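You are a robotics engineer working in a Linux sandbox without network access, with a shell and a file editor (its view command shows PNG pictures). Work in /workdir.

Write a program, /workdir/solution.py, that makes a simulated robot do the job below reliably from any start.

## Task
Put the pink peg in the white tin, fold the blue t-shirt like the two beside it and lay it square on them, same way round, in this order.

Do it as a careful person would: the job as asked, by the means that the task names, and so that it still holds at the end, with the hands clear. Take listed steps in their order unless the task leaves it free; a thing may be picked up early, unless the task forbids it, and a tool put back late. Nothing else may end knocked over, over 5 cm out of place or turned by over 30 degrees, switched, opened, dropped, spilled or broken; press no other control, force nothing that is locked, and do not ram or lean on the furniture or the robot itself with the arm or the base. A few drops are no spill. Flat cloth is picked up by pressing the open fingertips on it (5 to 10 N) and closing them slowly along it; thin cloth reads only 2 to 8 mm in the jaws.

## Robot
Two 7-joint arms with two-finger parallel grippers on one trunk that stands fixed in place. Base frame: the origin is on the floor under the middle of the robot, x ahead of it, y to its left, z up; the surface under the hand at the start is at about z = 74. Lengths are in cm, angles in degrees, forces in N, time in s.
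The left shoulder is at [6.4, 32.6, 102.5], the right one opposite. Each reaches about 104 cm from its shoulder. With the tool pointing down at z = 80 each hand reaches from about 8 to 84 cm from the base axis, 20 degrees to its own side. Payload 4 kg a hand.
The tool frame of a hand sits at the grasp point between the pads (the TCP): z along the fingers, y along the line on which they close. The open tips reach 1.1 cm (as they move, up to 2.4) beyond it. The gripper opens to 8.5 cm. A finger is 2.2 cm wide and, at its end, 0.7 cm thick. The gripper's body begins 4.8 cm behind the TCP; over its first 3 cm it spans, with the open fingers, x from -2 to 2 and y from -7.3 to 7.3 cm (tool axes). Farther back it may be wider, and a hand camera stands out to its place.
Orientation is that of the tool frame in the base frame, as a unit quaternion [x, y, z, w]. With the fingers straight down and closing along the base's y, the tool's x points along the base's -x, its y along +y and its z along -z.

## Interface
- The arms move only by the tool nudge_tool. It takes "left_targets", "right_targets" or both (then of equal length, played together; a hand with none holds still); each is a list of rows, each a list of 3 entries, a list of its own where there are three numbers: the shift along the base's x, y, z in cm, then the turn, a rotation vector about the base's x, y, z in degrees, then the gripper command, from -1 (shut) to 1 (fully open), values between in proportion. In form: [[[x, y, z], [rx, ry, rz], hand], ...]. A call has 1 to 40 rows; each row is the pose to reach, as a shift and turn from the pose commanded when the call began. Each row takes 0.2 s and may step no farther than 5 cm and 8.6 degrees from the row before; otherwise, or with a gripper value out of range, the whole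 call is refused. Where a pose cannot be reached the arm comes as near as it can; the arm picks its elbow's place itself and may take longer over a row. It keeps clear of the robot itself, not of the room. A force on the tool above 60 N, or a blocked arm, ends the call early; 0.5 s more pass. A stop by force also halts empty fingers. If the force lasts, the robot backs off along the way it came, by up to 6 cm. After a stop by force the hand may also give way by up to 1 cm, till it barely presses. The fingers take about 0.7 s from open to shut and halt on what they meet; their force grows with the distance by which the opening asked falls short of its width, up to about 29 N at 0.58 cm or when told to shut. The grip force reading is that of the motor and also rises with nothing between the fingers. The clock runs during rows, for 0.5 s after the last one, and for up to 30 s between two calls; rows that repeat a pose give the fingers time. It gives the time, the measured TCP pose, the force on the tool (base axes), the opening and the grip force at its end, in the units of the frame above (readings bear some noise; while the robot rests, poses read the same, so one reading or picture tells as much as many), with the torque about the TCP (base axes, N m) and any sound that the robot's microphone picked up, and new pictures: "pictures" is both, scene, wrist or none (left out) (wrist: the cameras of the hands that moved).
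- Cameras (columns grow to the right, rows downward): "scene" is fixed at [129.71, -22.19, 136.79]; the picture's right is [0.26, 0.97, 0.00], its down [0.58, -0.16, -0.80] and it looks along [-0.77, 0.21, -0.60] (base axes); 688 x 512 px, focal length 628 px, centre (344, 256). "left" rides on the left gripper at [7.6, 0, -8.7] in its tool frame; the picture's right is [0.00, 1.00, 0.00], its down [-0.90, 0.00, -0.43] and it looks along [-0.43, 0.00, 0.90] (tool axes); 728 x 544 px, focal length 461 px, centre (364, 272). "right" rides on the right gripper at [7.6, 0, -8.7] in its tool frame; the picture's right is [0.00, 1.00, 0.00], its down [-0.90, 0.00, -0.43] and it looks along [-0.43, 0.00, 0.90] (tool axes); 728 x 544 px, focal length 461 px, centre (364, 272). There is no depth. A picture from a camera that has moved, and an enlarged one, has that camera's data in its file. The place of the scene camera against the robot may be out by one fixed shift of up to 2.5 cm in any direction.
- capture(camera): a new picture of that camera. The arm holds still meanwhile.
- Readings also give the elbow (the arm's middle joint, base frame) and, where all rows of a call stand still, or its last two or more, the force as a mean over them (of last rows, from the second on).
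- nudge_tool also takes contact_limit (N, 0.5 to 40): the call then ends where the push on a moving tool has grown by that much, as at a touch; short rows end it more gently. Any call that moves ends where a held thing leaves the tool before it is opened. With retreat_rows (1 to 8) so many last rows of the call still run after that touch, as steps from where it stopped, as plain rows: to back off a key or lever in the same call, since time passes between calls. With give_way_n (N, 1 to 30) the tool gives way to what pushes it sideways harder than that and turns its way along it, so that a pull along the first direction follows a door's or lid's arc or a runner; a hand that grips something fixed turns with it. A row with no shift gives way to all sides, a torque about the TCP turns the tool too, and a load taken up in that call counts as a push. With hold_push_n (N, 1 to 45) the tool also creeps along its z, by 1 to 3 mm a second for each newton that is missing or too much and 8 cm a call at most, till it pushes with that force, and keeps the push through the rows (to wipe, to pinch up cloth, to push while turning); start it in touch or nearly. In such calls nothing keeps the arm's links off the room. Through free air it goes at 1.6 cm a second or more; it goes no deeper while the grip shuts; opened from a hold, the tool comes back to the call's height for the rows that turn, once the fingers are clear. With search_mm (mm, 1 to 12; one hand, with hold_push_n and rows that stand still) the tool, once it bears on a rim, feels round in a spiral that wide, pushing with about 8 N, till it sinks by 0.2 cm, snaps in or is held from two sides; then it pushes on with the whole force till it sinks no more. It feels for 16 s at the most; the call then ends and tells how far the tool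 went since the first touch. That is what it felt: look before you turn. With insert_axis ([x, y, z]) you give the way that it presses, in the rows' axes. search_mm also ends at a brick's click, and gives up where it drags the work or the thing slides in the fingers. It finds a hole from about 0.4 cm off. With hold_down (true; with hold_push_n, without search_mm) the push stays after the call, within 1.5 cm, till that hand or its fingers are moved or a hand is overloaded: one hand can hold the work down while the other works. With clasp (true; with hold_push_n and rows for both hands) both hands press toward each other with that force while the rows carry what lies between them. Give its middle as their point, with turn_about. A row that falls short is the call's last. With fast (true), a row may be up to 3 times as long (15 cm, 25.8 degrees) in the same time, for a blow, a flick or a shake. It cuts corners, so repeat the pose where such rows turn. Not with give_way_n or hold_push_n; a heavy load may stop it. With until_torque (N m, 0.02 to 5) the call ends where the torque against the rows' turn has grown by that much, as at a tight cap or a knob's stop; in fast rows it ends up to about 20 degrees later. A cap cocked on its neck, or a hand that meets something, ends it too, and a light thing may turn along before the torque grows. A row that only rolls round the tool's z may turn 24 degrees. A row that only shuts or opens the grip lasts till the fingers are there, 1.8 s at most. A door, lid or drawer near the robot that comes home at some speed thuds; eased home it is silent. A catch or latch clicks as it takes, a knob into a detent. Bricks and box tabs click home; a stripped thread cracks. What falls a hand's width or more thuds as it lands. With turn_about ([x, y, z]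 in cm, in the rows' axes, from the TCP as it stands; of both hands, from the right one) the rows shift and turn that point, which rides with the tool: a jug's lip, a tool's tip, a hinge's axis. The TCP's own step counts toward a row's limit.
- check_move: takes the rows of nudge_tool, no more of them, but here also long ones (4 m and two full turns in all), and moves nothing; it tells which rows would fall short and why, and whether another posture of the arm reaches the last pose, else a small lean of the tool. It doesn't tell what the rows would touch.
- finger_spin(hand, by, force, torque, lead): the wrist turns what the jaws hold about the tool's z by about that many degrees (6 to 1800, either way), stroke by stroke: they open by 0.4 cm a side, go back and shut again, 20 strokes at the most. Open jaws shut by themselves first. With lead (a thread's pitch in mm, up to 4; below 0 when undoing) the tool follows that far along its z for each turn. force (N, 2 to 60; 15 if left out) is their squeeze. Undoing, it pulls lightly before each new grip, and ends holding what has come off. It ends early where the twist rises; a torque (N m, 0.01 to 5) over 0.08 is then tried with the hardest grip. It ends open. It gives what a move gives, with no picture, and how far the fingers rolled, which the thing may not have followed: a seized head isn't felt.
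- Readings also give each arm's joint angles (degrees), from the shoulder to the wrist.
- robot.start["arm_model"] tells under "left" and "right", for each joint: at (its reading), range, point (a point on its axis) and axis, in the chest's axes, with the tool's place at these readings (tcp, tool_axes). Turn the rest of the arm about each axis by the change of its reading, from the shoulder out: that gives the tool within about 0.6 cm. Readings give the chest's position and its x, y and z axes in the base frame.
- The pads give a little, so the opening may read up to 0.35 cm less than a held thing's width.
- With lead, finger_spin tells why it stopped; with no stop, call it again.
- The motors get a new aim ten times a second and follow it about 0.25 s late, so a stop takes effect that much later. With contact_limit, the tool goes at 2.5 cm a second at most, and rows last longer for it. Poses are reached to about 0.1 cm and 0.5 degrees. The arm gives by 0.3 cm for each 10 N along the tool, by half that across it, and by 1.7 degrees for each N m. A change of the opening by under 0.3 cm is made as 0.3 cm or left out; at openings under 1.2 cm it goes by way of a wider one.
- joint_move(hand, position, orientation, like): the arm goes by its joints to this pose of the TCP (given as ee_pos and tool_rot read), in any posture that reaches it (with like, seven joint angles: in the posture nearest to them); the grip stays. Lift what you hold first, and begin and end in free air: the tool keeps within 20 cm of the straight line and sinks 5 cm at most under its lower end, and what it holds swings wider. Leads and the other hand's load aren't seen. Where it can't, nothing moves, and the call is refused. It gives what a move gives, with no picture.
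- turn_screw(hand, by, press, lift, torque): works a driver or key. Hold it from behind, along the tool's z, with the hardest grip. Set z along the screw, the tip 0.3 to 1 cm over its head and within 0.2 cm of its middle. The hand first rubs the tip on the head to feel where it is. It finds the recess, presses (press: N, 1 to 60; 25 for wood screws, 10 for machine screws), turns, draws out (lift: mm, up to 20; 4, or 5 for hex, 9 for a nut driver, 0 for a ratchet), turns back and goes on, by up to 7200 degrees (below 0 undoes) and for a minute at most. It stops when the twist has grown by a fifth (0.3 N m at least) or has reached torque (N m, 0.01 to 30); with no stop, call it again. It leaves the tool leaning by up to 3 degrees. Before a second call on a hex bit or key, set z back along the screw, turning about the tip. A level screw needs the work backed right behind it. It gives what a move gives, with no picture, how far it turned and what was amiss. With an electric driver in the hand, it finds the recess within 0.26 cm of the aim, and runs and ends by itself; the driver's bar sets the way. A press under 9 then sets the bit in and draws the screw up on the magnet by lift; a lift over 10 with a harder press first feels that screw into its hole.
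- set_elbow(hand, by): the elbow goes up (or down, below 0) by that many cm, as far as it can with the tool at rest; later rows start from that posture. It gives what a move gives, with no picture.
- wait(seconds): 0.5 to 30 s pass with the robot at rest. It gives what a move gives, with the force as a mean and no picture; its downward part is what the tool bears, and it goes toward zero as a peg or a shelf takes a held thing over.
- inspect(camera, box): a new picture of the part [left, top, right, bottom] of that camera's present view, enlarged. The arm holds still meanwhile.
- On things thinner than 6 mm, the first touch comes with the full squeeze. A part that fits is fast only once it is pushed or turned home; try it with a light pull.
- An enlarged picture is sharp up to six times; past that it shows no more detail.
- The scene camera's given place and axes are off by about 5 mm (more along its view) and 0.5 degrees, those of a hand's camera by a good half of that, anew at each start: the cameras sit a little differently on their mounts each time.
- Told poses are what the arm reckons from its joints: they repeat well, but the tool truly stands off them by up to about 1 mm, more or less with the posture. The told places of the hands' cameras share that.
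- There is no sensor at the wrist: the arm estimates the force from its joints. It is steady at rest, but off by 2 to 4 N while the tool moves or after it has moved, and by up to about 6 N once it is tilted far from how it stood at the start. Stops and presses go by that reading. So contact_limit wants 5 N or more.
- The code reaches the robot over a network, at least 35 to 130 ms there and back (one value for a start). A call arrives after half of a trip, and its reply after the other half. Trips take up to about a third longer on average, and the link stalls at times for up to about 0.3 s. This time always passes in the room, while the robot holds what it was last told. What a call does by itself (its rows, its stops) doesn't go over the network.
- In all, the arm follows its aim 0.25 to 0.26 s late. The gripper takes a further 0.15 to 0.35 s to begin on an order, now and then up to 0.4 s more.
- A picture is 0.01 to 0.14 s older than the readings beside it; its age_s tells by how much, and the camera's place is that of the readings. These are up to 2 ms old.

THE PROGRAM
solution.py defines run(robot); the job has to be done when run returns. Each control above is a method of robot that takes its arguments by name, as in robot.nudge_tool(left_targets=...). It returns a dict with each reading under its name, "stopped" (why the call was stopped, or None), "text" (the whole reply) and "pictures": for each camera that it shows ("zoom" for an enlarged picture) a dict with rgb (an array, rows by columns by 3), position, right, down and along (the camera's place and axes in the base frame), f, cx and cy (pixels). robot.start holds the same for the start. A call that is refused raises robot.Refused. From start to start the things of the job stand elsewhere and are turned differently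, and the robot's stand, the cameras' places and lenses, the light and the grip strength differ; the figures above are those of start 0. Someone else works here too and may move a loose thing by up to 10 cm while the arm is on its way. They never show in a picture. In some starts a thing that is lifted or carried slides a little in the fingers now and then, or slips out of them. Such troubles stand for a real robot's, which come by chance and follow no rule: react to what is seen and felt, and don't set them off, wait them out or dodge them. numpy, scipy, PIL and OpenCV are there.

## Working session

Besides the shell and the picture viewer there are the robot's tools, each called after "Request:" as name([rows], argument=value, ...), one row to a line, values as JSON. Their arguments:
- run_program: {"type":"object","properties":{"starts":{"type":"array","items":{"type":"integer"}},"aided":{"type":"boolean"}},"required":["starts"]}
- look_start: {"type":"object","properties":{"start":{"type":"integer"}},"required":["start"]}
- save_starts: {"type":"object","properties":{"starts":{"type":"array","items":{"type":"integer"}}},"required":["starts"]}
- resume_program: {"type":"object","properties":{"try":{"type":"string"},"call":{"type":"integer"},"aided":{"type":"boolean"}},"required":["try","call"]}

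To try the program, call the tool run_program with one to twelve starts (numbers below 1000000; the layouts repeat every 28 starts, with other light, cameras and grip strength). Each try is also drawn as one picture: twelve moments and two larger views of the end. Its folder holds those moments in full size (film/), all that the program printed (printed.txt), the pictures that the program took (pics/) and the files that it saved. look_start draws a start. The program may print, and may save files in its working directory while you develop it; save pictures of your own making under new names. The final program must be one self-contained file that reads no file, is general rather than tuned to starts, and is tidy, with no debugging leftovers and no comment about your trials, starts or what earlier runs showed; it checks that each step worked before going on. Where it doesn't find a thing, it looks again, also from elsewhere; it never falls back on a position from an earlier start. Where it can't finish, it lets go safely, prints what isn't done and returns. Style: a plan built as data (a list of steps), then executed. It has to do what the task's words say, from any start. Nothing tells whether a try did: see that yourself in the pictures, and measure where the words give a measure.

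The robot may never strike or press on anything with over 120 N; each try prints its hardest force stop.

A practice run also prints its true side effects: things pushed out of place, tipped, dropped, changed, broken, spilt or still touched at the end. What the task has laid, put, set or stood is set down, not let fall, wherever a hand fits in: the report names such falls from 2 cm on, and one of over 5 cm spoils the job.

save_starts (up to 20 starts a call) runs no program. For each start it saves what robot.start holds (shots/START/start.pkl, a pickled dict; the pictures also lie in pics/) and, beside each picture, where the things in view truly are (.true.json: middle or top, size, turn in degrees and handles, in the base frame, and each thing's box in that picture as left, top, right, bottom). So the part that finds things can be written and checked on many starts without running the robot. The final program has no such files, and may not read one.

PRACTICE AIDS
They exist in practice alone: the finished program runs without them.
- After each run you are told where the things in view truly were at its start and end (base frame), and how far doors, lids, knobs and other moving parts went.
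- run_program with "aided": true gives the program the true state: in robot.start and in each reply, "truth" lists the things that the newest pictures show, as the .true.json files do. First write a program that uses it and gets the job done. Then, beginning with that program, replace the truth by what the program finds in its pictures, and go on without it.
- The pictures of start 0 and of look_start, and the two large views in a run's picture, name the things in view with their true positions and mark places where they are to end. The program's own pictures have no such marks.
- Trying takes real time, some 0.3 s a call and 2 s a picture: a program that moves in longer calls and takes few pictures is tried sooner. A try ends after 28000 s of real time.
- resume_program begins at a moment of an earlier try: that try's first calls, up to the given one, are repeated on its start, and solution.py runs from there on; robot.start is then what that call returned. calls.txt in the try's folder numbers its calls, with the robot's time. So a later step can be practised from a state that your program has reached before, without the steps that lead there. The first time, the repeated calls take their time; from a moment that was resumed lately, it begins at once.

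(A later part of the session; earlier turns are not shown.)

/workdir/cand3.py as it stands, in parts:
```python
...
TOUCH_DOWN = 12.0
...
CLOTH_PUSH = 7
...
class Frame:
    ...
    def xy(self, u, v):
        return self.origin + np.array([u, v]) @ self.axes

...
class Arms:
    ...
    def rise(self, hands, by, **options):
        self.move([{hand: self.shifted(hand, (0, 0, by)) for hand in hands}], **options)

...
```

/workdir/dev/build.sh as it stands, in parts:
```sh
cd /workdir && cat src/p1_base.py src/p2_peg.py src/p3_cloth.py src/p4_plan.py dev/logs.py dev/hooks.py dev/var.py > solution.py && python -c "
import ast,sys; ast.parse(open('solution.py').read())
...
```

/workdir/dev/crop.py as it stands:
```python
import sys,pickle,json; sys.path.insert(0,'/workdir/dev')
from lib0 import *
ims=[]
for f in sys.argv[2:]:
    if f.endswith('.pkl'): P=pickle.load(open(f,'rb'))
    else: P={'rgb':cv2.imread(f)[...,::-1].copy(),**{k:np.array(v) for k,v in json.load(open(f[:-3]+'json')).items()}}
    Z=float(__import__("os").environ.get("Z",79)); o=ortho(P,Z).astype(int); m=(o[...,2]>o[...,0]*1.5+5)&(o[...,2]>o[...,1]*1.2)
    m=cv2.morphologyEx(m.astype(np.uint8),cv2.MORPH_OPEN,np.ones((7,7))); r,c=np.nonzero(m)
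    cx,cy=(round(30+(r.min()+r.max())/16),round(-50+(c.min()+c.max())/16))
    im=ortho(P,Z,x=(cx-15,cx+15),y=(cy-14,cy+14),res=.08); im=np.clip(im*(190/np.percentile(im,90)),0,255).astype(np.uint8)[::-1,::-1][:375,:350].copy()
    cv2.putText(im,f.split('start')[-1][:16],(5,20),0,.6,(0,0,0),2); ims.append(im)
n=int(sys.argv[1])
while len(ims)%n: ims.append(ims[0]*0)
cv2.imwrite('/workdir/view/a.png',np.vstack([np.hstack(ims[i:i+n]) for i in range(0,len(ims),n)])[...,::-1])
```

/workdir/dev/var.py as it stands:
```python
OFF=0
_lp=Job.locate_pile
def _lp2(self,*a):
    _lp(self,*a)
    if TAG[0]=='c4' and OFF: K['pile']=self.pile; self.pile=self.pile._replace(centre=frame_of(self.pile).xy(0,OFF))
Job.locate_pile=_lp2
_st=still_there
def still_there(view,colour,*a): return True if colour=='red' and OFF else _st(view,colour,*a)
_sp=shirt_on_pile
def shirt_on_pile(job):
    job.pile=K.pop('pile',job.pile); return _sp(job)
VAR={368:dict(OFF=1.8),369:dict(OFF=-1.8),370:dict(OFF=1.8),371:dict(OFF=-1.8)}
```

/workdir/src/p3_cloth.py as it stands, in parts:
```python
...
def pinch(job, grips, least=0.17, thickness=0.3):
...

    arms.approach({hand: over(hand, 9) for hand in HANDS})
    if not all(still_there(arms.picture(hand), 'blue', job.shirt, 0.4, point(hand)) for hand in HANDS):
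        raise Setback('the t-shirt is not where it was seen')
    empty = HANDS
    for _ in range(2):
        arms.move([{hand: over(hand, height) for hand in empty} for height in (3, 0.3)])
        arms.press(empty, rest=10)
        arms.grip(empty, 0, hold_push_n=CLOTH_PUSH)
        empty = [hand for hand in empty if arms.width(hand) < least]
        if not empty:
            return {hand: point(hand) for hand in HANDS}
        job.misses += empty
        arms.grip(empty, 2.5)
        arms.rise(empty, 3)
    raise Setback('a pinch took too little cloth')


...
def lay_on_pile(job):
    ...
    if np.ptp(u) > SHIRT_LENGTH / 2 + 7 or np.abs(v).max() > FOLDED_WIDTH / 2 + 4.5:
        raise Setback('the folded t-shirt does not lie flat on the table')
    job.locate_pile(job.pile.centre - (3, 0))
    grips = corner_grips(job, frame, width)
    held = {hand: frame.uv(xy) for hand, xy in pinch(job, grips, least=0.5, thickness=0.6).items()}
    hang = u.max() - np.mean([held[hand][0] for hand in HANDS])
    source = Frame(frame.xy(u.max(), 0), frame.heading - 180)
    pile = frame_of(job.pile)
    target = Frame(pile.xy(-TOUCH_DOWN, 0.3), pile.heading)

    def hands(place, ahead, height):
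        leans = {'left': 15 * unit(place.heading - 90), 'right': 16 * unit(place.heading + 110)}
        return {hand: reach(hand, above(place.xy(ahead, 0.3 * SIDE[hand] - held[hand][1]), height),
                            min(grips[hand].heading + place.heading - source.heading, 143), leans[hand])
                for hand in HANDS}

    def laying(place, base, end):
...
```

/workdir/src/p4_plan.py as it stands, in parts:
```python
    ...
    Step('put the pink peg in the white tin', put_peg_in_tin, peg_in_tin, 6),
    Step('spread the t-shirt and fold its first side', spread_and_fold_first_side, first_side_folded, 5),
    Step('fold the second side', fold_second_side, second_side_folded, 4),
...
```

View /workdir/view/a.png

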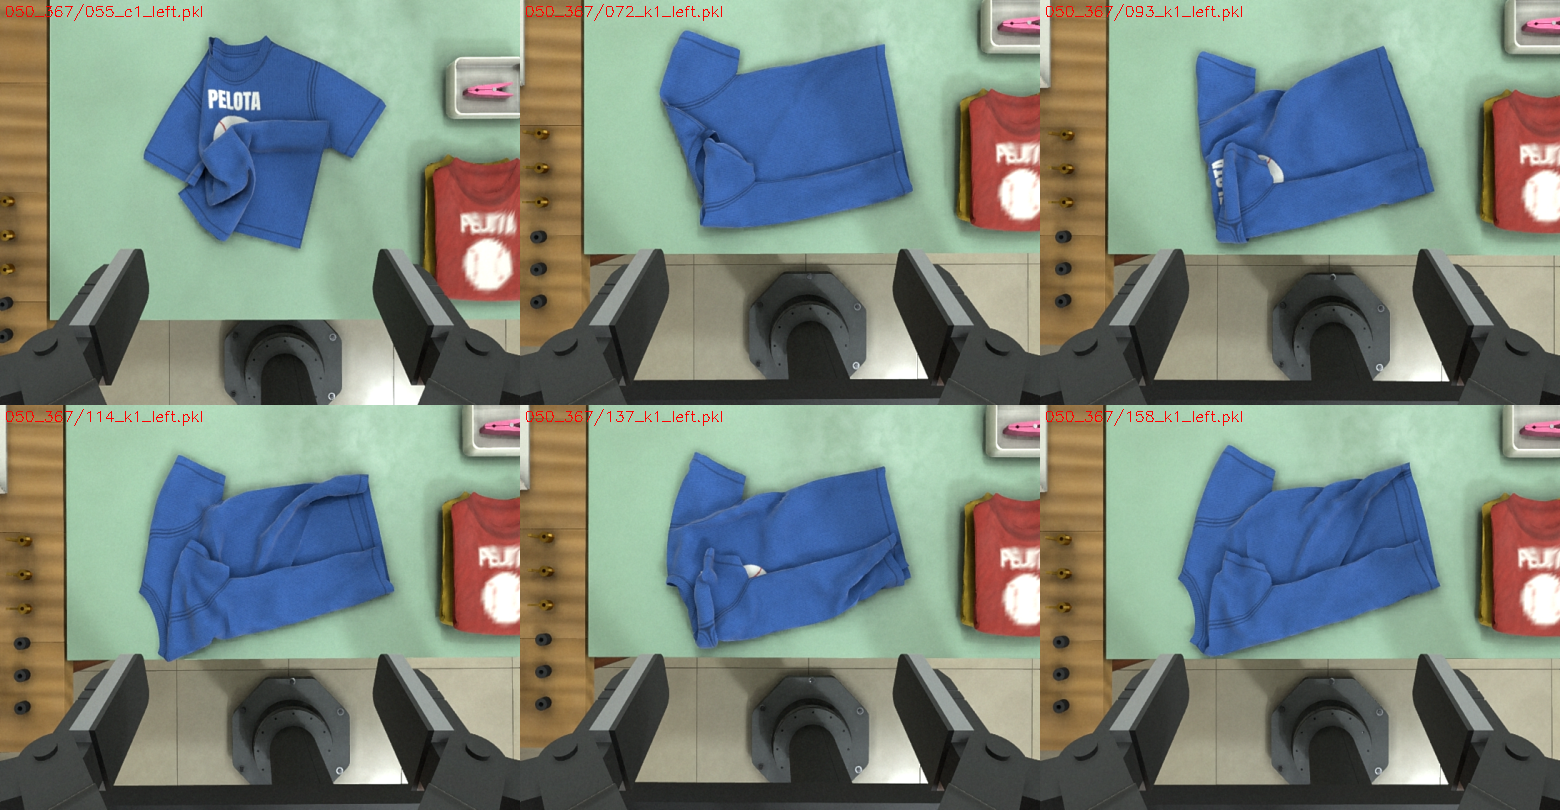

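```bash
cd /workdir && python - <<'E'
s=open('src/p3_cloth.py').read()
s=s.replace("""hold_push_n=CLOTH_PUSH)
    arms.rise(['right'], 8)
""","""hold_push_n=CLOTH_PUSH)
    arms.rise(['right'], 4, may_stop=True)
    arms.rise(['right'], 5)
""").replace("pile.xy(-TOUCH_DOWN, 0.3)","pile.xy(-TOUCH_DOWN, 0)")
open('src/p3_cloth.py','w').write(s)
s=open('src/p4_plan.py').read()
s=s.replace("first_side_folded, 5)","first_side_folded, 7)")
open('src/p4_plan.py','w').write(s)
E
echo "VAR={}" > dev/var.py; sh dev/final.sh; cp solution.py final_051.py; cp -r src src_051; diff cand3.py solution.py
```

```text
unused: ['_', '__init__', 'run']
long lines: [] lines 1098
io: []
925c925
<     target = Frame(pile.xy(-TOUCH_DOWN, 0.3), pile.heading)
---
>     target = Frame(pile.xy(-TOUCH_DOWN, 0), pile.heading)
981c981,982
<     arms.rise(['right'], 8)
---
>     arms.rise(['right'], 4, may_stop=True)
>     arms.rise(['right'], 5)
1063c1064
<     Step('spread the t-shirt and fold its first side', spread_and_fold_first_side, first_side_folded, 5),
---
>     Step('spread the t-shirt and fold its first side', spread_and_fold_first_side, first_side_folded, 7),
```

Request:
run_program(starts=[404,405,406,407,408,409,410,411,412,413,414,415])

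```text
start 404: the program ran to its end; ended at 270 s after 130 calls; force stops 0; side effects: none; picture: runs/051_start404/film.png
truly, at the start (base frame, cm): pink peg middle [62.4, 43.1, 74.7], turned -47.0 degrees; pelota tin top [72.2, -24.5, 74.4], turned -90.0 degrees; blue t-shirt middle [60.3, 14.1, 75.0], its own corners (two of the hem, then the upper outer ends) [[52.9, 26.8, 74.2], [43.3, 6.3, 74.2], [67.2, -8.3, 74.3], [60.0, 32.3, 74.1]], the middle of its top edge [76.9, 16.4, 74.2], 58% lying open; folded red t-shirt middle [51.5, -26.8, 77.1], turned -89.0 degrees; folded yellow t-shirt middle [52.5, -26.5, 75.0], turned -92.0 degrees; wing nut middle [49.0, 56.3, 75.2], turned -90.0 degrees; wing nut middle [54.5, 56.3, 75.2], turned -90.0 degrees; wing nut middle [43.5, 56.3, 75.2], turned -90.0 degrees; white tin middle [72.2, -24.5, 75.5], turned -90.0 degrees; buffer middle [37.9, 56.7, 74.6], turned -90.0 degrees; buffer middle [32.7, 56.7, 74.6], turned -90.0 degrees; buffer middle [27.5, 56.7, 74.6], turned -90.0 degrees; drum head middle [52.5, 70.0, 75.1], turned -90.0 degrees; bearing ring middle [32.5, 69.0, 75.0], turned -90.0 degrees
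truly, at the end (base frame, cm): pink peg middle [72.1, -24.9, 75.1], turned 92.0 degrees; pelota tin top [72.2, -24.5, 74.4], turned -90.0 degrees; blue t-shirt middle [50.6, -26.6, 79.3], its own corners (two of the hem, then the upper outer ends) [[59.7, -24.5, 79.4], [59.2, -28.1, 79.1], [50.8, -20.9, 79.9], [52.2, -31.9, 79.1]], the middle of its top edge [61.2, -25.9, 78.4], 27% lying open; wing nut middle [49.0, 56.3, 75.2], turned -90.0 degrees; wing nut middle [43.5, 56.3, 75.2], turned -90.0 degrees; wing nut middle [54.5, 56.3, 75.2], turned -90.0 degrees; buffer middle [37.9, 56.7, 74.6], turned -90.0 degrees; buffer middle [32.7, 56.7, 74.6], turned -90.0 degrees; buffer middle [27.5, 56.7, 74.6], turned -90.0 degrees; folded red t-shirt middle [51.5, -26.8, 77.1], turned -89.0 degrees; folded yellow t-shirt middle [52.5, -26.5, 75.0], turned -92.0 degrees
Done: the peg is in the tin and the folded t-shirt lies on the pile.

start 405: the program ran to its end; ended at 289 s after 142 calls; force stops 0; side effects: none; picture: runs/051_start405/film.png
truly, at the start (base frame, cm): pink peg middle [46.5, 33.4, 74.7], turned 143.0 degrees; pelota tin top [72.2, -34.5, 74.4], turned -90.0 degrees; blue t-shirt middle [62.1, 7.1, 75.0], its own corners (two of the hem, then the upper outer ends) [[54.3, 19.6, 74.2], [45.3, -1.1, 74.2], [69.5, -15.1, 74.3], [61.3, 25.3, 74.1]], the middle of its top edge [78.5, 9.8, 74.2], 58% lying open; folded red t-shirt middle [49.7, -31.4, 77.1], turned -88.0 degrees; folded yellow t-shirt middle [50.7, -30.9, 75.0], turned -91.0 degrees; white tin middle [72.2, -34.5, 75.5], turned -90.0 degrees; wing nut middle [49.0, 46.3, 75.2], turned -90.0 degrees; wing nut middle [54.5, 46.3, 75.2], turned -90.0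 degrees; wing nut middle [43.5, 46.3, 75.2], turned -90.0 degrees; buffer middle [37.9, 46.7, 74.6], turned -90.0 degrees
truly, at the end (base frame, cm): pink peg middle [72.1, -34.5, 75.1], turned -90.0 degrees; pelota tin top [72.2, -34.5, 74.4], turned -90.0 degrees; blue t-shirt middle [48.6, -30.9, 79.4], its own corners (two of the hem, then the upper outer ends) [[56.7, -29.5, 79.0], [55.4, -30.4, 78.8], [51.4, -26.2, 80.4], [47.9, -31.3, 78.7]], the middle of its top edge [59.3, -30.8, 78.3], 27% lying open; wing nut middle [49.0, 46.3, 75.2], turned -90.0 degrees; wing nut middle [43.5, 46.3, 75.2], turned -90.0 degrees; wing nut middle [54.5, 46.3, 75.2], turned -90.0 degrees; buffer middle [37.9, 46.7, 74.6], turned -90.0 degrees; buffer middle [32.7, 46.7, 74.6], turned -90.0 degrees; buffer middle [27.5, 46.7, 74.6], turned -90.0 degrees; drum head middle [52.5, 60.0, 75.1], turned -90.0 degrees; bearing ring middle [32.5, 59.0, 75.0], turned -90.0 degrees; folded red t-shirt middle [49.7, -31.4, 77.1], turned -88.0 degrees; folded yellow t-shirt middle [50.7, -30.9, 75.0], turned -91.0 degrees
Setback: the fingers did not close on the peg
Done: the peg is in the tin and the folded t-shirt lies on the pile.

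start 406: the program ran to its end; ended at 281 s after 130 calls; force stops 0; side effects: none; picture: runs/051_start406/film.png
truly, at the start (base frame, cm): pink peg middle [45.7, 21.8, 74.7], turned 33.0 degrees; pelota tin top [72.2, -34.5, 74.4], turned -90.0 degrees; blue t-shirt middle [64.6, 3.8, 75.0], its own corners (two of the hem, then the upper outer ends) [[56.2, 15.9, 74.2], [48.2, -5.3, 74.2], [73.1, -18.1, 74.3], [62.9, 21.9, 74.1]], the middle of its top edge [80.9, 7.3, 74.2], 58% lying open; folded red t-shirt middle [48.9, -30.5, 77.1], turned -89.0 degrees; folded yellow t-shirt middle [49.9, -30.1, 75.0], turned -91.0 degrees; white tin middle [72.2, -34.5, 75.5], turned -90.0 degrees; wing nut middle [43.5, 46.3, 75.2], turned -90.0 degrees; wing nut middle [49.0, 46.3, 75.2], turned -90.0 degrees; buffer middle [37.9, 46.7, 74.6], turned -90.0 degrees; buffer middle [32.7, 46.7, 74.6], turned -90.0 degrees; wing nut middle [54.5, 46.3, 75.2], turned -90.0 degrees
truly, at the end (base frame, cm): pink peg middle [72.2, -34.7, 75.1], turned 93.0 degrees; pelota tin top [72.2, -34.5, 74.4], turned -90.0 degrees; blue t-shirt middle [48.1, -29.9, 79.4], its own corners (two of the hem, then the upper outer ends) [[58.6, -25.8, 78.5], [55.2, -30.1, 78.7], [49.8, -24.3, 80.0], [49.0, -27.2, 79.0]], the middle of its top edge [58.1, -30.6, 78.5], 25% lying open; wing nut middle [49.0, 46.3, 75.2], turned -90.0 degrees; wing nut middle [43.5, 46.3, 75.2], turned -90.0 degrees; wing nut middle [54.5, 46.3, 75.2], turned -90.0 degrees; buffer middle [37.9, 46.7, 74.6], turned -90.0 degrees; buffer middle [32.7, 46.7, 74.6], turned -90.0 degrees; buffer middle [27.5, 46.7, 74.6], turned -90.0 degrees; drum head middle [52.5, 60.0, 75.1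], turned -90.0 degrees; bearing ring middle [32.5, 59.0, 75.0], turned -90.0 degrees; folded red t-shirt middle [48.9, -30.5, 77.1], turned -89.0 degrees; folded yellow t-shirt middle [49.9, -30.1, 75.0], turned -91.0 degrees
Done: the peg is in the tin and the folded t-shirt lies on the pile.

start 407: the program ran to its end; ended at 274 s after 132 calls; force stops 0; side effects: none; picture: runs/051_start407/film.png
truly, at the start (base frame, cm): pink peg middle [58.0, 41.5, 74.7], turned 139.0 degrees; pelota tin top [72.2, -19.5, 74.4], turned -90.0 degrees; blue t-shirt middle [58.7, 22.8, 75.1], its own corners (two of the hem, then the upper outer ends) [[52.4, 36.1, 74.2], [40.9, 16.7, 74.2], [63.3, -0.2, 74.3], [60.0, 40.5, 76.0]], the middle of its top edge [75.4, 23.4, 74.2], 58% lying open; folded red t-shirt middle [49.9, -18.4, 77.1], turned -94.0 degrees; folded yellow t-shirt middle [50.9, -18.4, 75.0], turned -96.0 degrees; wing nut middle [49.0, 61.3, 75.2], turned -90.0 degrees; wing nut middle [54.5, 61.3, 75.2], turned -90.0 degrees; wing nut middle [43.5, 61.3, 75.2], turned -90.0 degrees; buffer middle [37.9, 61.7, 74.6], turned -90.0 degrees; buffer middle [32.7, 61.7, 74.6], turned -90.0 degrees; white tin middle [72.2, -19.5, 75.5], turned -90.0 degrees; buffer middle [27.5, 61.7, 74.6], turned -90.0 degrees
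truly, at the end (base frame, cm): pink peg middle [71.5, -19.6, 75.1], turned -91.0 degrees; pelota tin top [72.2, -19.5, 74.4], turned -90.0 degrees; blue t-shirt middle [49.1, -17.5, 79.3], its own corners (two of the hem, then the upper outer ends) [[57.5, -15.5, 79.1], [56.7, -18.8, 78.8], [51.5, -11.8, 80.3], [52.1, -20.7, 79.0]], the middle of its top edge [59.3, -19.8, 78.3], 26% lying open; wing nut middle [49.0, 61.3, 75.2], turned -90.0 degrees; wing nut middle [43.5, 61.3, 75.2], turned -90.0 degrees; wing nut middle [54.5, 61.3, 75.2], turned -90.0 degrees; buffer middle [37.9, 61.7, 74.6], turned -90.0 degrees; buffer middle [32.7, 61.7, 74.6], turned -90.0 degrees; folded red t-shirt middle [49.9, -18.4, 77.1], turned -94.0 degrees; buffer middle [27.5, 61.7, 74.6], turned -90.0 degrees; folded yellow t-shirt middle [50.9, -18.4, 75.0], turned -96.0 degrees
Done: the peg is in the tin and the folded t-shirt lies on the pile.

start 408: the program ran to its end; ended at 278 s after 130 calls; force stops 0; side effects: none; picture: runs/051_start408/film.png
truly, at the start (base frame, cm): pink peg middle [56.1, 36.2, 74.7], turned 125.0 degrees; pelota tin top [77.2, -29.5, 74.4], turned -90.0 degrees; blue t-shirt middle [64.1, 9.9, 75.0], its own corners (two of the hem, then the upper outer ends) [[53.8, 20.4, 74.2], [49.5, -1.9, 74.2], [76.2, -10.2, 74.3], [59.3, 27.4, 74.1]], the middle of its top edge [79.6, 16.1, 74.2], 58% lying open; folded red t-shirt middle [55.7, -28.7, 77.1], turned -94.0 degrees; folded yellow t-shirt middle [56.7, -28.8, 75.0], turned -96.0 degrees; wing nut middle [48.5, 51.3, 75.2], turned -90.0 degrees; wing nut middle [54.0, 51.3, 75.2], turned -90.0 degrees; buffer middle [42.9, 51.7, 74.6], turned -90.0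 degrees; buffer middle [37.7, 51.7, 74.6], turned -90.0 degrees; wing nut middle [59.5, 51.3, 75.2], turned -90.0 degrees; white tin middle [77.2, -29.5, 75.5], turned -90.0 degrees; buffer middle [32.5, 51.7, 74.6], turned -90.0 degrees
truly, at the end (base frame, cm): pink peg middle [77.3, -30.0, 75.1], turned -93.0 degrees; pelota tin top [77.2, -29.5, 74.4], turned -90.0 degrees; blue t-shirt middle [54.7, -28.2, 79.4], its own corners (two of the hem, then the upper outer ends) [[63.2, -24.5, 78.3], [61.5, -29.6, 78.7], [57.0, -22.5, 80.1], [56.6, -29.1, 78.6]], the middle of its top edge [64.5, -28.5, 78.3], 25% lying open; wing nut middle [48.5, 51.3, 75.2], turned -90.0 degrees; wing nut middle [54.0, 51.3, 75.2], turned -90.0 degrees; buffer middle [42.9, 51.7, 74.6], turned -90.0 degrees; buffer middle [37.7, 51.7, 74.6], turned -90.0 degrees; wing nut middle [59.5, 51.3, 75.2], turned -90.0 degrees; buffer middle [32.5, 51.7, 74.6], turned -90.0 degrees; bearing ring middle [37.5, 64.0, 75.0], turned -90.0 degrees; folded red t-shirt middle [55.7, -28.7, 77.1], turned -94.0 degrees; folded yellow t-shirt middle [56.7, -28.8, 75.0], turned -96.0 degrees
Done: the peg is in the tin and the folded t-shirt lies on the pile.

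start 409: the program ran to its end; ended at 279 s after 130 calls; force stops 0; side effects: none; picture: runs/051_start409/film.png
truly, at the start (base frame, cm): pink peg middle [49.1, 36.6, 74.7], turned -92.0 degrees; pelota tin top [72.2, -24.5, 74.4], turned -90.0 degrees; blue t-shirt middle [56.2, 16.8, 75.0], its own corners (two of the hem, then the upper outer ends) [[48.3, 29.2, 74.2], [39.4, 8.4, 74.2], [63.8, -5.4, 74.3], [55.2, 34.9, 74.1]], the middle of its top edge [72.6, 19.6, 74.2], 58% lying open; wing nut middle [49.0, 56.3, 75.2], turned -90.0 degrees; wing nut middle [54.5, 56.3, 75.2], turned -90.0 degrees; wing nut middle [43.5, 56.3, 75.2], turned -90.0 degrees; buffer middle [37.9, 56.7, 74.6], turned -90.0 degrees; folded red t-shirt middle [51.4, -24.5, 77.1], turned -89.0 degrees; folded yellow t-shirt middle [52.4, -24.1, 75.0], turned -92.0 degrees; buffer middle [32.7, 56.7, 74.6], turned -90.0 degrees; buffer middle [27.5, 56.7, 74.6], turned -90.0 degrees; drum head middle [52.5, 70.0, 75.1], turned -90.0 degrees; bearing ring middle [32.5, 69.0, 75.0], turned -90.0 degrees
truly, at the end (base frame, cm): pink peg middle [72.2, -24.7, 75.1], turned -91.0 degrees; pelota tin top [72.2, -24.5, 74.4], turned -90.0 degrees; blue t-shirt middle [50.9, -24.6, 79.3], its own corners (two of the hem, then the upper outer ends) [[60.2, -22.4, 79.8], [59.3, -26.6, 78.9], [51.7, -19.9, 80.2], [50.4, -20.5, 79.3]], the middle of its top edge [61.0, -25.7, 78.8], 26% lying open; wing nut middle [49.0, 56.3, 75.2], turned -90.0 degrees; wing nut middle [43.5, 56.3, 75.2], turned -90.0 degrees; wing nut middle [54.5, 56.3, 75.2], turned -90.0 degrees; buffer middle [37.9, 56.7, 74.6], turned -90.0 degrees; buffer middle [32.7, 56.7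, 74.6], turned -90.0 degrees; buffer middle [27.5, 56.7, 74.6], turned -90.0 degrees; folded red t-shirt middle [51.4, -24.5, 77.1], turned -89.0 degrees; folded yellow t-shirt middle [52.4, -24.1, 75.0], turned -92.0 degrees
Done: the peg is in the tin and the folded t-shirt lies on the pile.

start 410: the program ran to its end; ended at 277 s after 130 calls; force stops 0; side effects: none; picture: runs/051_start410/film.png
truly, at the start (base frame, cm): pink peg middle [51.7, 45.9, 74.7], turned -88.0 degrees; pelota tin top [72.2, -19.5, 74.4], turned -90.0 degrees; blue t-shirt middle [57.3, 22.0, 75.0], its own corners (two of the hem, then the upper outer ends) [[47.9, 33.4, 74.2], [41.7, 11.6, 74.2], [67.6, 0.9, 74.3], [54.1, 39.9, 74.1]], the middle of its top edge [73.2, 26.8, 74.2], 58% lying open; folded red t-shirt middle [50.4, -20.0, 77.1], turned -90.0 degrees; folded yellow t-shirt middle [51.4, -19.7, 75.0], turned -93.0 degrees; wing nut middle [54.5, 61.3, 75.2], turned -90.0 degrees; wing nut middle [49.0, 61.3, 75.2], turned -90.0 degrees; wing nut middle [43.5, 61.3, 75.2], turned -90.0 degrees; buffer middle [37.9, 61.7, 74.6], turned -90.0 degrees; white tin middle [72.2, -19.5, 75.5], turned -90.0 degrees; buffer middle [27.5, 61.7, 74.6], turned -90.0 degrees
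truly, at the end (base frame, cm): pink peg middle [72.2, -19.7, 75.1], turned -93.0 degrees; pelota tin top [72.2, -19.5, 74.4], turned -90.0 degrees; blue t-shirt middle [49.8, -19.5, 79.3], its own corners (two of the hem, then the upper outer ends) [[57.4, -18.5, 79.1], [57.1, -21.2, 78.8], [51.8, -12.9, 79.9], [53.2, -24.0, 79.2]], the middle of its top edge [60.6, -19.3, 78.3], 27% lying open; wing nut middle [49.0, 61.3, 75.2], turned -90.0 degrees; wing nut middle [43.5, 61.3, 75.2], turned -90.0 degrees; wing nut middle [54.5, 61.3, 75.2], turned -90.0 degrees; buffer middle [37.9, 61.7, 74.6], turned -90.0 degrees; buffer middle [32.7, 61.7, 74.6], turned -90.0 degrees; folded red t-shirt middle [50.4, -20.0, 77.1], turned -90.0 degrees; buffer middle [27.5, 61.7, 74.6], turned -90.0 degrees; folded yellow t-shirt middle [51.4, -19.7, 75.0], turned -93.0 degrees
Done: the peg is in the tin and the folded t-shirt lies on the pile.

start 411: the program ran to its end; ended at 289 s after 130 calls; force stops 0; side effects: none; picture: runs/051_start411/film.png
truly, at the start (base frame, cm): pink peg middle [53.1, 23.4, 74.7], turned 76.0 degrees; pelota tin top [77.2, -34.5, 74.4], turned -90.0 degrees; blue t-shirt middle [62.3, 1.9, 75.0], its own corners (two of the hem, then the upper outer ends) [[54.7, 14.5, 74.2], [45.4, -6.1, 74.2], [69.4, -20.4, 74.3], [61.8, 20.1, 74.1]], the middle of its top edge [78.8, 4.4, 74.2], 58% lying open; folded red t-shirt middle [56.0, -37.9, 77.1], turned -90.0 degrees; folded yellow t-shirt middle [57.0, -37.6, 75.0], turned -93.0 degrees; wing nut middle [48.5, 46.3, 75.2], turned -90.0 degrees; wing nut middle [54.0, 46.3, 75.2], turned -90.0 degrees; buffer middle [42.9, 46.7, 74.6], turned -90.0 degrees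; wing nut middle [59.5, 46.3, 75.2], turned -90.0 degrees; buffer middle [37.7, 46.7, 74.6], turned -90.0 degrees; white tin middle [77.2, -34.5, 75.5], turned -90.0 degrees; drum head middle [57.5, 60.0, 75.1], turned -90.0 degrees
truly, at the end (base frame, cm): pink peg middle [77.1, -34.4, 75.1], turned 90.0 degrees; pelota tin top [77.2, -34.5, 74.4], turned -90.0 degrees; blue t-shirt middle [55.1, -38.0, 79.3], its own corners (two of the hem, then the upper outer ends) [[66.8, -34.3, 79.2], [64.2, -39.0, 78.8], [54.9, -32.5, 79.7], [55.3, -38.0, 78.9]], the middle of its top edge [64.5, -38.2, 78.9], 25% lying open; folded red t-shirt middle [56.0, -37.9, 77.1], turned -90.0 degrees; folded yellow t-shirt middle [57.0, -37.6, 75.0], turned -92.0 degrees
Done: the peg is in the tin and the folded t-shirt lies on the pile.

start 412: the program ran to its end; ended at 274 s after 130 calls; force stops 0; side effects: none; picture: runs/051_start412/film.png
truly, at the start (base frame, cm): pink peg middle [43.8, 41.9, 74.7], turned 113.0 degrees; pelota tin top [72.2, -24.5, 74.4], turned -90.0 degrees; blue t-shirt middle [58.8, 15.0, 75.0], its own corners (two of the hem, then the upper outer ends) [[49.5, 26.4, 74.2], [43.2, 4.6, 74.2], [69.0, -6.1, 74.3], [55.7, 32.9, 74.1]], the middle of its top edge [74.8, 19.8, 74.2], 58% lying open; folded red t-shirt middle [50.4, -24.8, 77.1], turned -95.0 degrees; folded yellow t-shirt middle [51.4, -25.0, 75.0], turned -98.0 degrees; wing nut middle [49.0, 56.3, 75.2], turned -90.0 degrees; wing nut middle [54.5, 56.3, 75.2], turned -90.0 degrees; wing nut middle [43.5, 56.3, 75.2], turned -90.0 degrees; white tin middle [72.2, -24.5, 75.5], turned -90.0 degrees; buffer middle [37.9, 56.7, 74.6], turned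 -90.0 degrees; buffer middle [32.7, 56.7, 74.6], turned -90.0 degrees; buffer middle [27.5, 56.7, 74.6], turned -90.0 degrees; drum head middle [52.5, 70.0, 75.1], turned -90.0 degrees
truly, at the end (base frame, cm): pink peg middle [72.1, -24.7, 75.1], turned -91.0 degrees; pelota tin top [72.2, -24.5, 74.4], turned -90.0 degrees; blue t-shirt middle [49.7, -25.0, 79.3], its own corners (two of the hem, then the upper outer ends) [[59.3, -21.9, 78.7], [57.2, -26.5, 78.9], [53.0, -20.4, 80.5], [51.5, -28.2, 78.9]], the middle of its top edge [59.9, -24.9, 78.6], 27% lying open; wing nut middle [49.0, 56.3, 75.2], turned -90.0 degrees; wing nut middle [43.5, 56.3, 75.2], turned -90.0 degrees; buffer middle [37.9, 56.7, 74.6], turned -90.0 degrees; buffer middle [32.7, 56.7, 74.6], turned -90.0 degrees; buffer middle [27.5, 56.7, 74.6], turned -90.0 degrees; folded red t-shirt middle [50.4, -24.8, 77.1], turned -95.0 degrees; folded yellow t-shirt middle [51.4, -25.0, 75.0], turned -98.0 degrees
Done: the peg is in the tin and the folded t-shirt lies on the pile.

start 413: the program ran to its end; ended at 279 s after 130 calls; force stops 0; side effects: none; picture: runs/051_start413/film.png
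truly, at the start (base frame, cm): pink peg middle [56.2, 29.8, 74.7], turned -163.0 degrees; pelota tin top [77.2, -34.5, 74.4], turned -90.0 degrees; blue t-shirt middle [64.1, 1.5, 75.0], its own corners (two of the hem, then the upper outer ends) [[56.5, 14.1, 74.2], [47.2, -6.5, 74.2], [71.2, -20.8, 74.3], [63.5, 19.7, 74.1]], the middle of its top edge [80.6, 4.0, 74.2], 58% lying open; folded red t-shirt middle [55.3, -35.6, 77.1], turned -85.0 degrees; folded yellow t-shirt middle [56.5, -34.8, 75.0], turned -88.0 degrees; wing nut middle [48.5, 46.3, 75.2], turned -90.0 degrees; wing nut middle [54.0, 46.3, 75.2], turned -90.0 degrees; buffer middle [42.9, 46.7, 74.6], turned -90.0 degrees; buffer middle [37.7, 46.7, 74.6], turned -90.0 degrees; wing nut middle [59.5, 46.3, 75.2], turned -90.0 degrees; white tin middle [77.2, -34.5, 75.5], turned -90.0 degrees; bearing ring middle [37.5, 59.0, 75.0], turned -90.0 degrees; drum head middle [57.5, 60.0, 75.1], turned -90.0 degrees
truly, at the end (base frame, cm): pink peg middle [76.9, -34.3, 75.1], turned -89.0 degrees; pelota tin top [77.2, -34.5, 74.4], turned -90.0 degrees; blue t-shirt middle [54.5, -34.7, 79.3], its own corners (two of the hem, then the upper outer ends) [[62.6, -33.2, 79.2], [62.5, -34.7, 78.8], [55.9, -28.5, 80.6], [58.7, -39.8, 79.2]], the middle of its top edge [65.0, -33.9, 78.3], 25% lying open; folded red t-shirt middle [55.3, -35.6, 77.1], turned -85.0 degrees; folded yellow t-shirt middle [56.5, -34.8, 75.0], turned -88.0 degrees
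Done: the peg is in the tin and the folded t-shirt lies on the pile.

start 414: the program ran to its end; ended at 275 s after 130 calls; force stops 0; side effects: none; picture: runs/051_start414/film.png
truly, at the start (base frame, cm): pink peg middle [57.7, 34.3, 74.7], turned 83.0 degrees; pelota tin top [67.2, -24.5, 74.4], turned -90.0 degrees; blue t-shirt middle [48.8, 12.8, 75.0], its own corners (two of the hem, then the upper outer ends) [[39.7, 24.3, 74.2], [33.1, 2.7, 74.2], [58.7, -8.4, 74.3], [46.0, 30.7, 74.1]], the middle of its top edge [64.9, 17.3, 74.2], 58% lying open; wing nut middle [49.5, 56.3, 75.2], turned -90.0 degrees; wing nut middle [44.0, 56.3, 75.2], turned -90.0 degrees; folded red t-shirt middle [46.7, -27.9, 77.1], turned -91.0 degrees; wing nut middle [38.5, 56.3, 75.2], turned -90.0 degrees; folded yellow t-shirt middle [47.7, -27.7, 75.0], turned -94.0 degrees; buffer middle [32.9, 56.7, 74.6], turned -90.0 degrees; buffer middle [27.7, 56.7, 74.6], turned -90.0 degrees; white tin middle [67.2, -24.5, 75.5], turned -90.0 degrees; drum head middle [47.5, 70.0, 75.1], turned -90.0 degrees
truly, at the end (base frame, cm): pink peg middle [67.2, -24.4, 75.1], turned 89.0 degrees; pelota tin top [67.2, -24.5, 74.4], turned -90.0 degrees; blue t-shirt middle [45.9, -27.7, 79.3], its own corners (two of the hem, then the upper outer ends) [[54.2, -24.5, 78.8], [53.3, -29.4, 78.7], [48.4, -22.1, 80.4], [48.1, -31.2, 79.8]], the middle of its top edge [55.9, -27.8, 78.5], 27% lying open; wing nut middle [49.5, 56.3, 75.2], turned -90.0 degrees; wing nut middle [44.0, 56.3, 75.2], turned -90.0 degrees; wing nut middle [38.5, 56.3, 75.2], turned -90.0 degrees; buffer middle [32.9, 56.7, 74.6], turned -90.0 degrees; buffer middle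 [27.7, 56.7, 74.6], turned -90.0 degrees; folded red t-shirt middle [46.7, -27.9, 77.1], turned -91.0 degrees; buffer middle [22.5, 56.7, 74.6], turned -90.0 degrees; folded yellow t-shirt middle [47.7, -27.7, 75.0], turned -94.0 degrees
Done: the peg is in the tin and the folded t-shirt lies on the pile.

start 415: the program ran to its end; ended at 281 s after 130 calls; force stops 0; side effects: none; picture: runs/051_start415/film.png
truly, at the start (base frame, cm): pink peg middle [63.1, 33.1, 74.7], turned -174.0 degrees; pelota tin top [72.2, -24.5, 74.4], turned -90.0 degrees; blue t-shirt middle [59.3, 14.9, 75.0], its own corners (two of the hem, then the upper outer ends) [[50.4, 26.7, 74.2], [43.3, 5.1, 74.2], [68.7, -6.5, 74.3], [56.8, 32.9, 74.1]], the middle of its top edge [75.4, 19.1, 74.2], 58% lying open; folded red t-shirt middle [51.5, -26.4, 77.1], turned -81.0 degrees; folded yellow t-shirt middle [52.6, -25.3, 75.0], turned -83.0 degrees; white tin middle [72.2, -24.5, 75.5], turned -90.0 degrees; wing nut middle [54.5, 56.3, 75.2], turned -90.0 degrees
truly, at the end (base frame, cm): pink peg middle [72.6, -24.8, 75.1], turned -90.0 degrees; pelota tin top [72.2, -24.5, 74.4], turned -90.0 degrees; blue t-shirt middle [51.0, -26.1, 79.4], its own corners (two of the hem, then the upper outer ends) [[59.3, -24.6, 79.5], [59.3, -25.7, 78.9], [52.0, -20.3, 80.4], [50.9, -22.4, 79.0]], the middle of its top edge [61.4, -25.2, 78.3], 25% lying open; folded red t-shirt middle [51.5, -26.4, 77.1], turned -81.0 degrees; folded yellow t-shirt middle [52.6, -25.3, 75.0], turned -83.0 degrees
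Done: the peg is in the tin and the folded t-shirt lies on the pile.
```

```bash
cd /workdir; cmp solution.py final_051.py && echo same; python dev/meas.py final_051.py 051; F=$(for d in runs/051_start*; do ls $d/pics/*.png | tail -1; done); python dev/crop.py 4 $F
```

```text
same
051 404  size 21.8 x 19.4 (pile 21.7 x 17.9) edges [-0.2  0.6  1.3  0.4] rot -1 out [0.2 0.1] collar 0.1 269 
051 405  size 21.9 x 19.1 (pile 21.7 x 17.8) edges [-0.2  0.4  0.7  0.6] rot -0 out [0.2 0.2] collar -0.5 265 
051 406  size 21.8 x 19.0 (pile 21.7 x 17.8) edges [0.1 0.4 1.  0.3] rot -2 out [0.2 0.2] collar 1.2 277 
051 407  size 21.8 x 18.7 (pile 21.7 x 17.7) edges [0.5 0.6 2.  0.4] rot -6 out [0.3 0.2] collar 0.8 269 
051 408  size 21.6 x 19.1 (pile 22.0 x 18.0) edges [-0.2 -0.4  1.3  0.3] rot 2 out [0.2 0.2] collar 0.4 281 
051 409  size 21.1 x 18.7 (pile 21.7 x 17.9) edges [-0.7  0.1  0.3  0.7] rot -1 out [0.2 0.1] collar 0.4 265 
051 410  size 22.6 x 18.9 (pile 22.1 x 18.1) edges [-0.3  1.1  0.6  0.2] rot 2 out [0.2 0.6] collar -0.2 272 
051 411  size 21.0 x 18.8 (pile 21.6 x 17.8) edges [-0.6  0.1  0.4  0.6] rot -0 out [0.1 0.1] collar -0.5 263 
051 412  size 22.2 x 19.3 (pile 21.7 x 17.9) edges [-0.1  0.7  0.5  1.2] rot 2 out [0.2 0.2] collar 0.3 285 
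051 413  size 21.6 x 18.0 (pile 21.5 x 17.7) edges [-0.3  0.5  1.3 -1. ] rot -2 out [0.3 0.2] collar -0.7 269 
051 414  size 21.7 x 19.8 (pile 22.0 x 17.9) edges [-0.1 -0.1  1.1  0.8] rot -1 out [0.2 0.1] collar 0.8 274 
051 415  size 22.3 x 18.3 (pile 21.9 x 18.0) edges [-0.7  1.1  0.4 -0.1] rot 1 out [0.2 0.3] collar 0.0 297 
```

View /workdir/view/a.png

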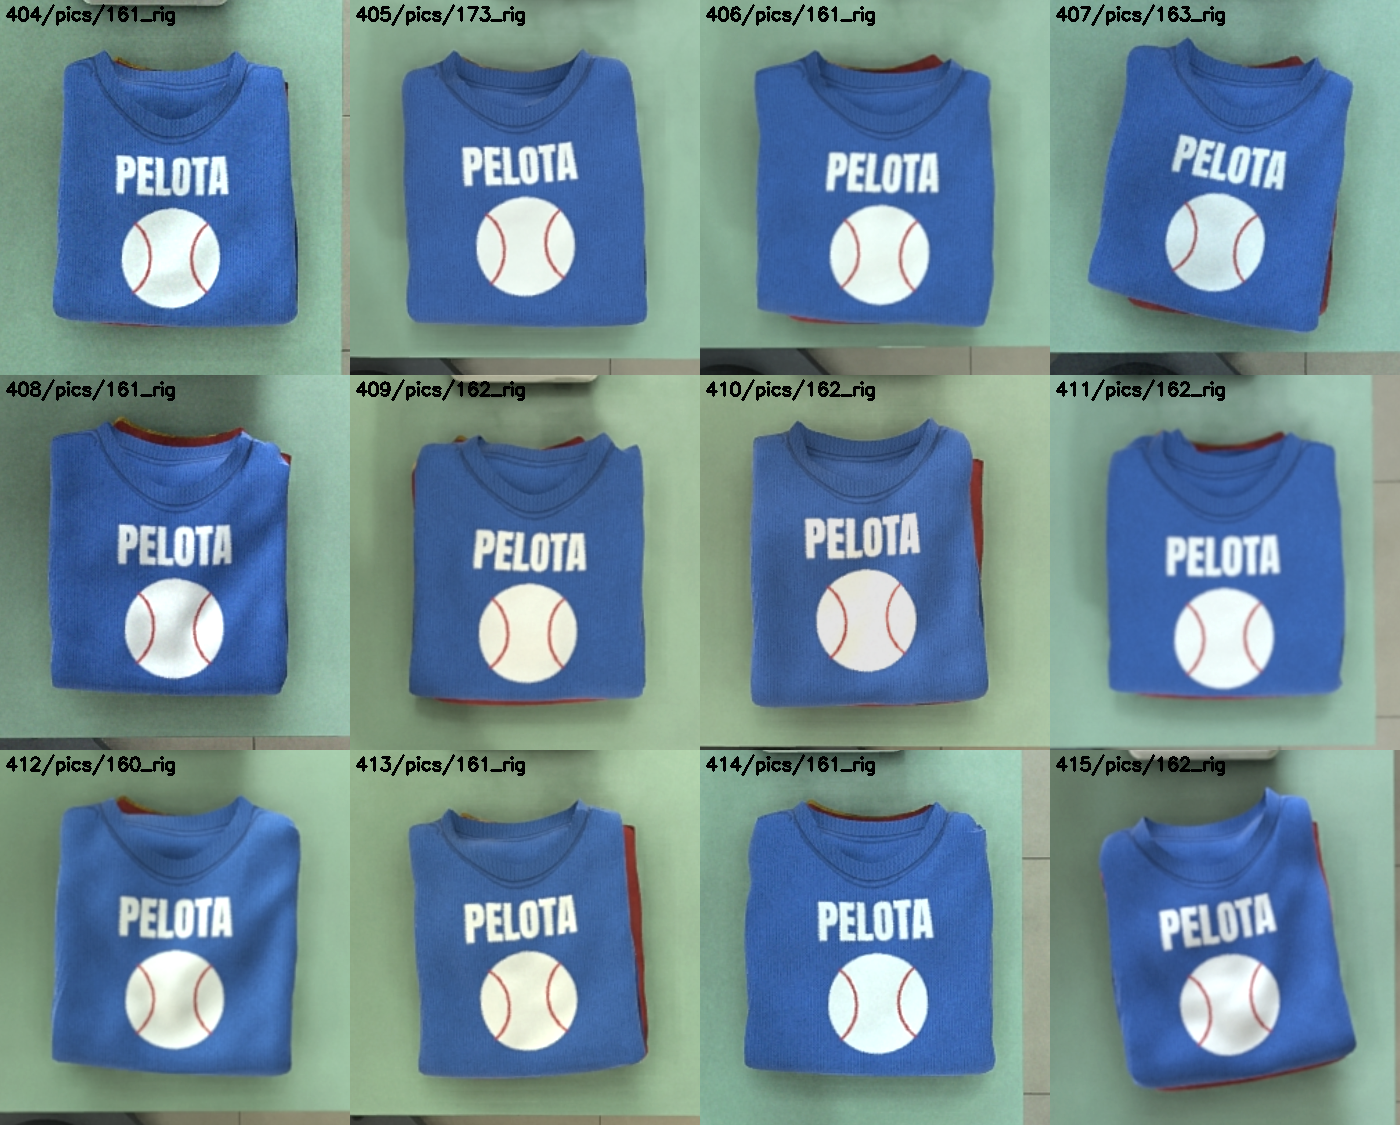

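View /workdir/runs/051_start405/film.png

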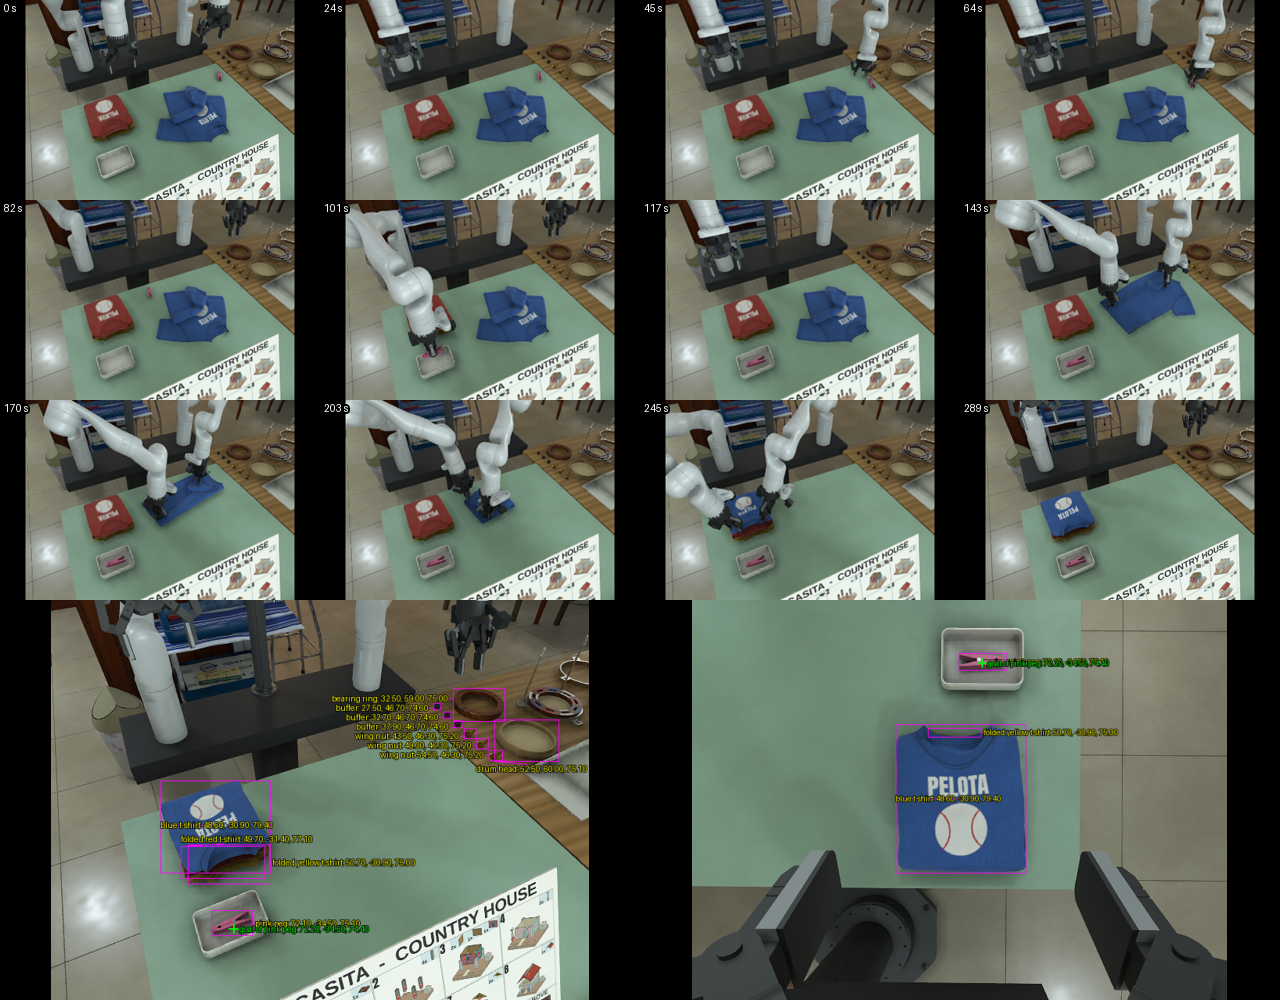

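```bash
cd /workdir && cmp solution.py final_051.py && echo identical && python3 -m py_compile solution.py && echo compiles && wc -l solution.py && echo "--- file access / aids / leftovers:" && (grep -nE "open\(|pickle|np\.load|imread|imwrite|\.save\(|truth|TODO|DEBUG|debug" solution.py || echo none) && echo "--- imports:" && grep -nE "^(import|from) " solution.py
```

```text
identical
compiles
1098 solution.py
--- file access / aids / leftovers:
none
--- imports:
7:from collections import namedtuple
9:import cv2
10:import numpy as np
11:from scipy.spatial.transform import Rotation
```

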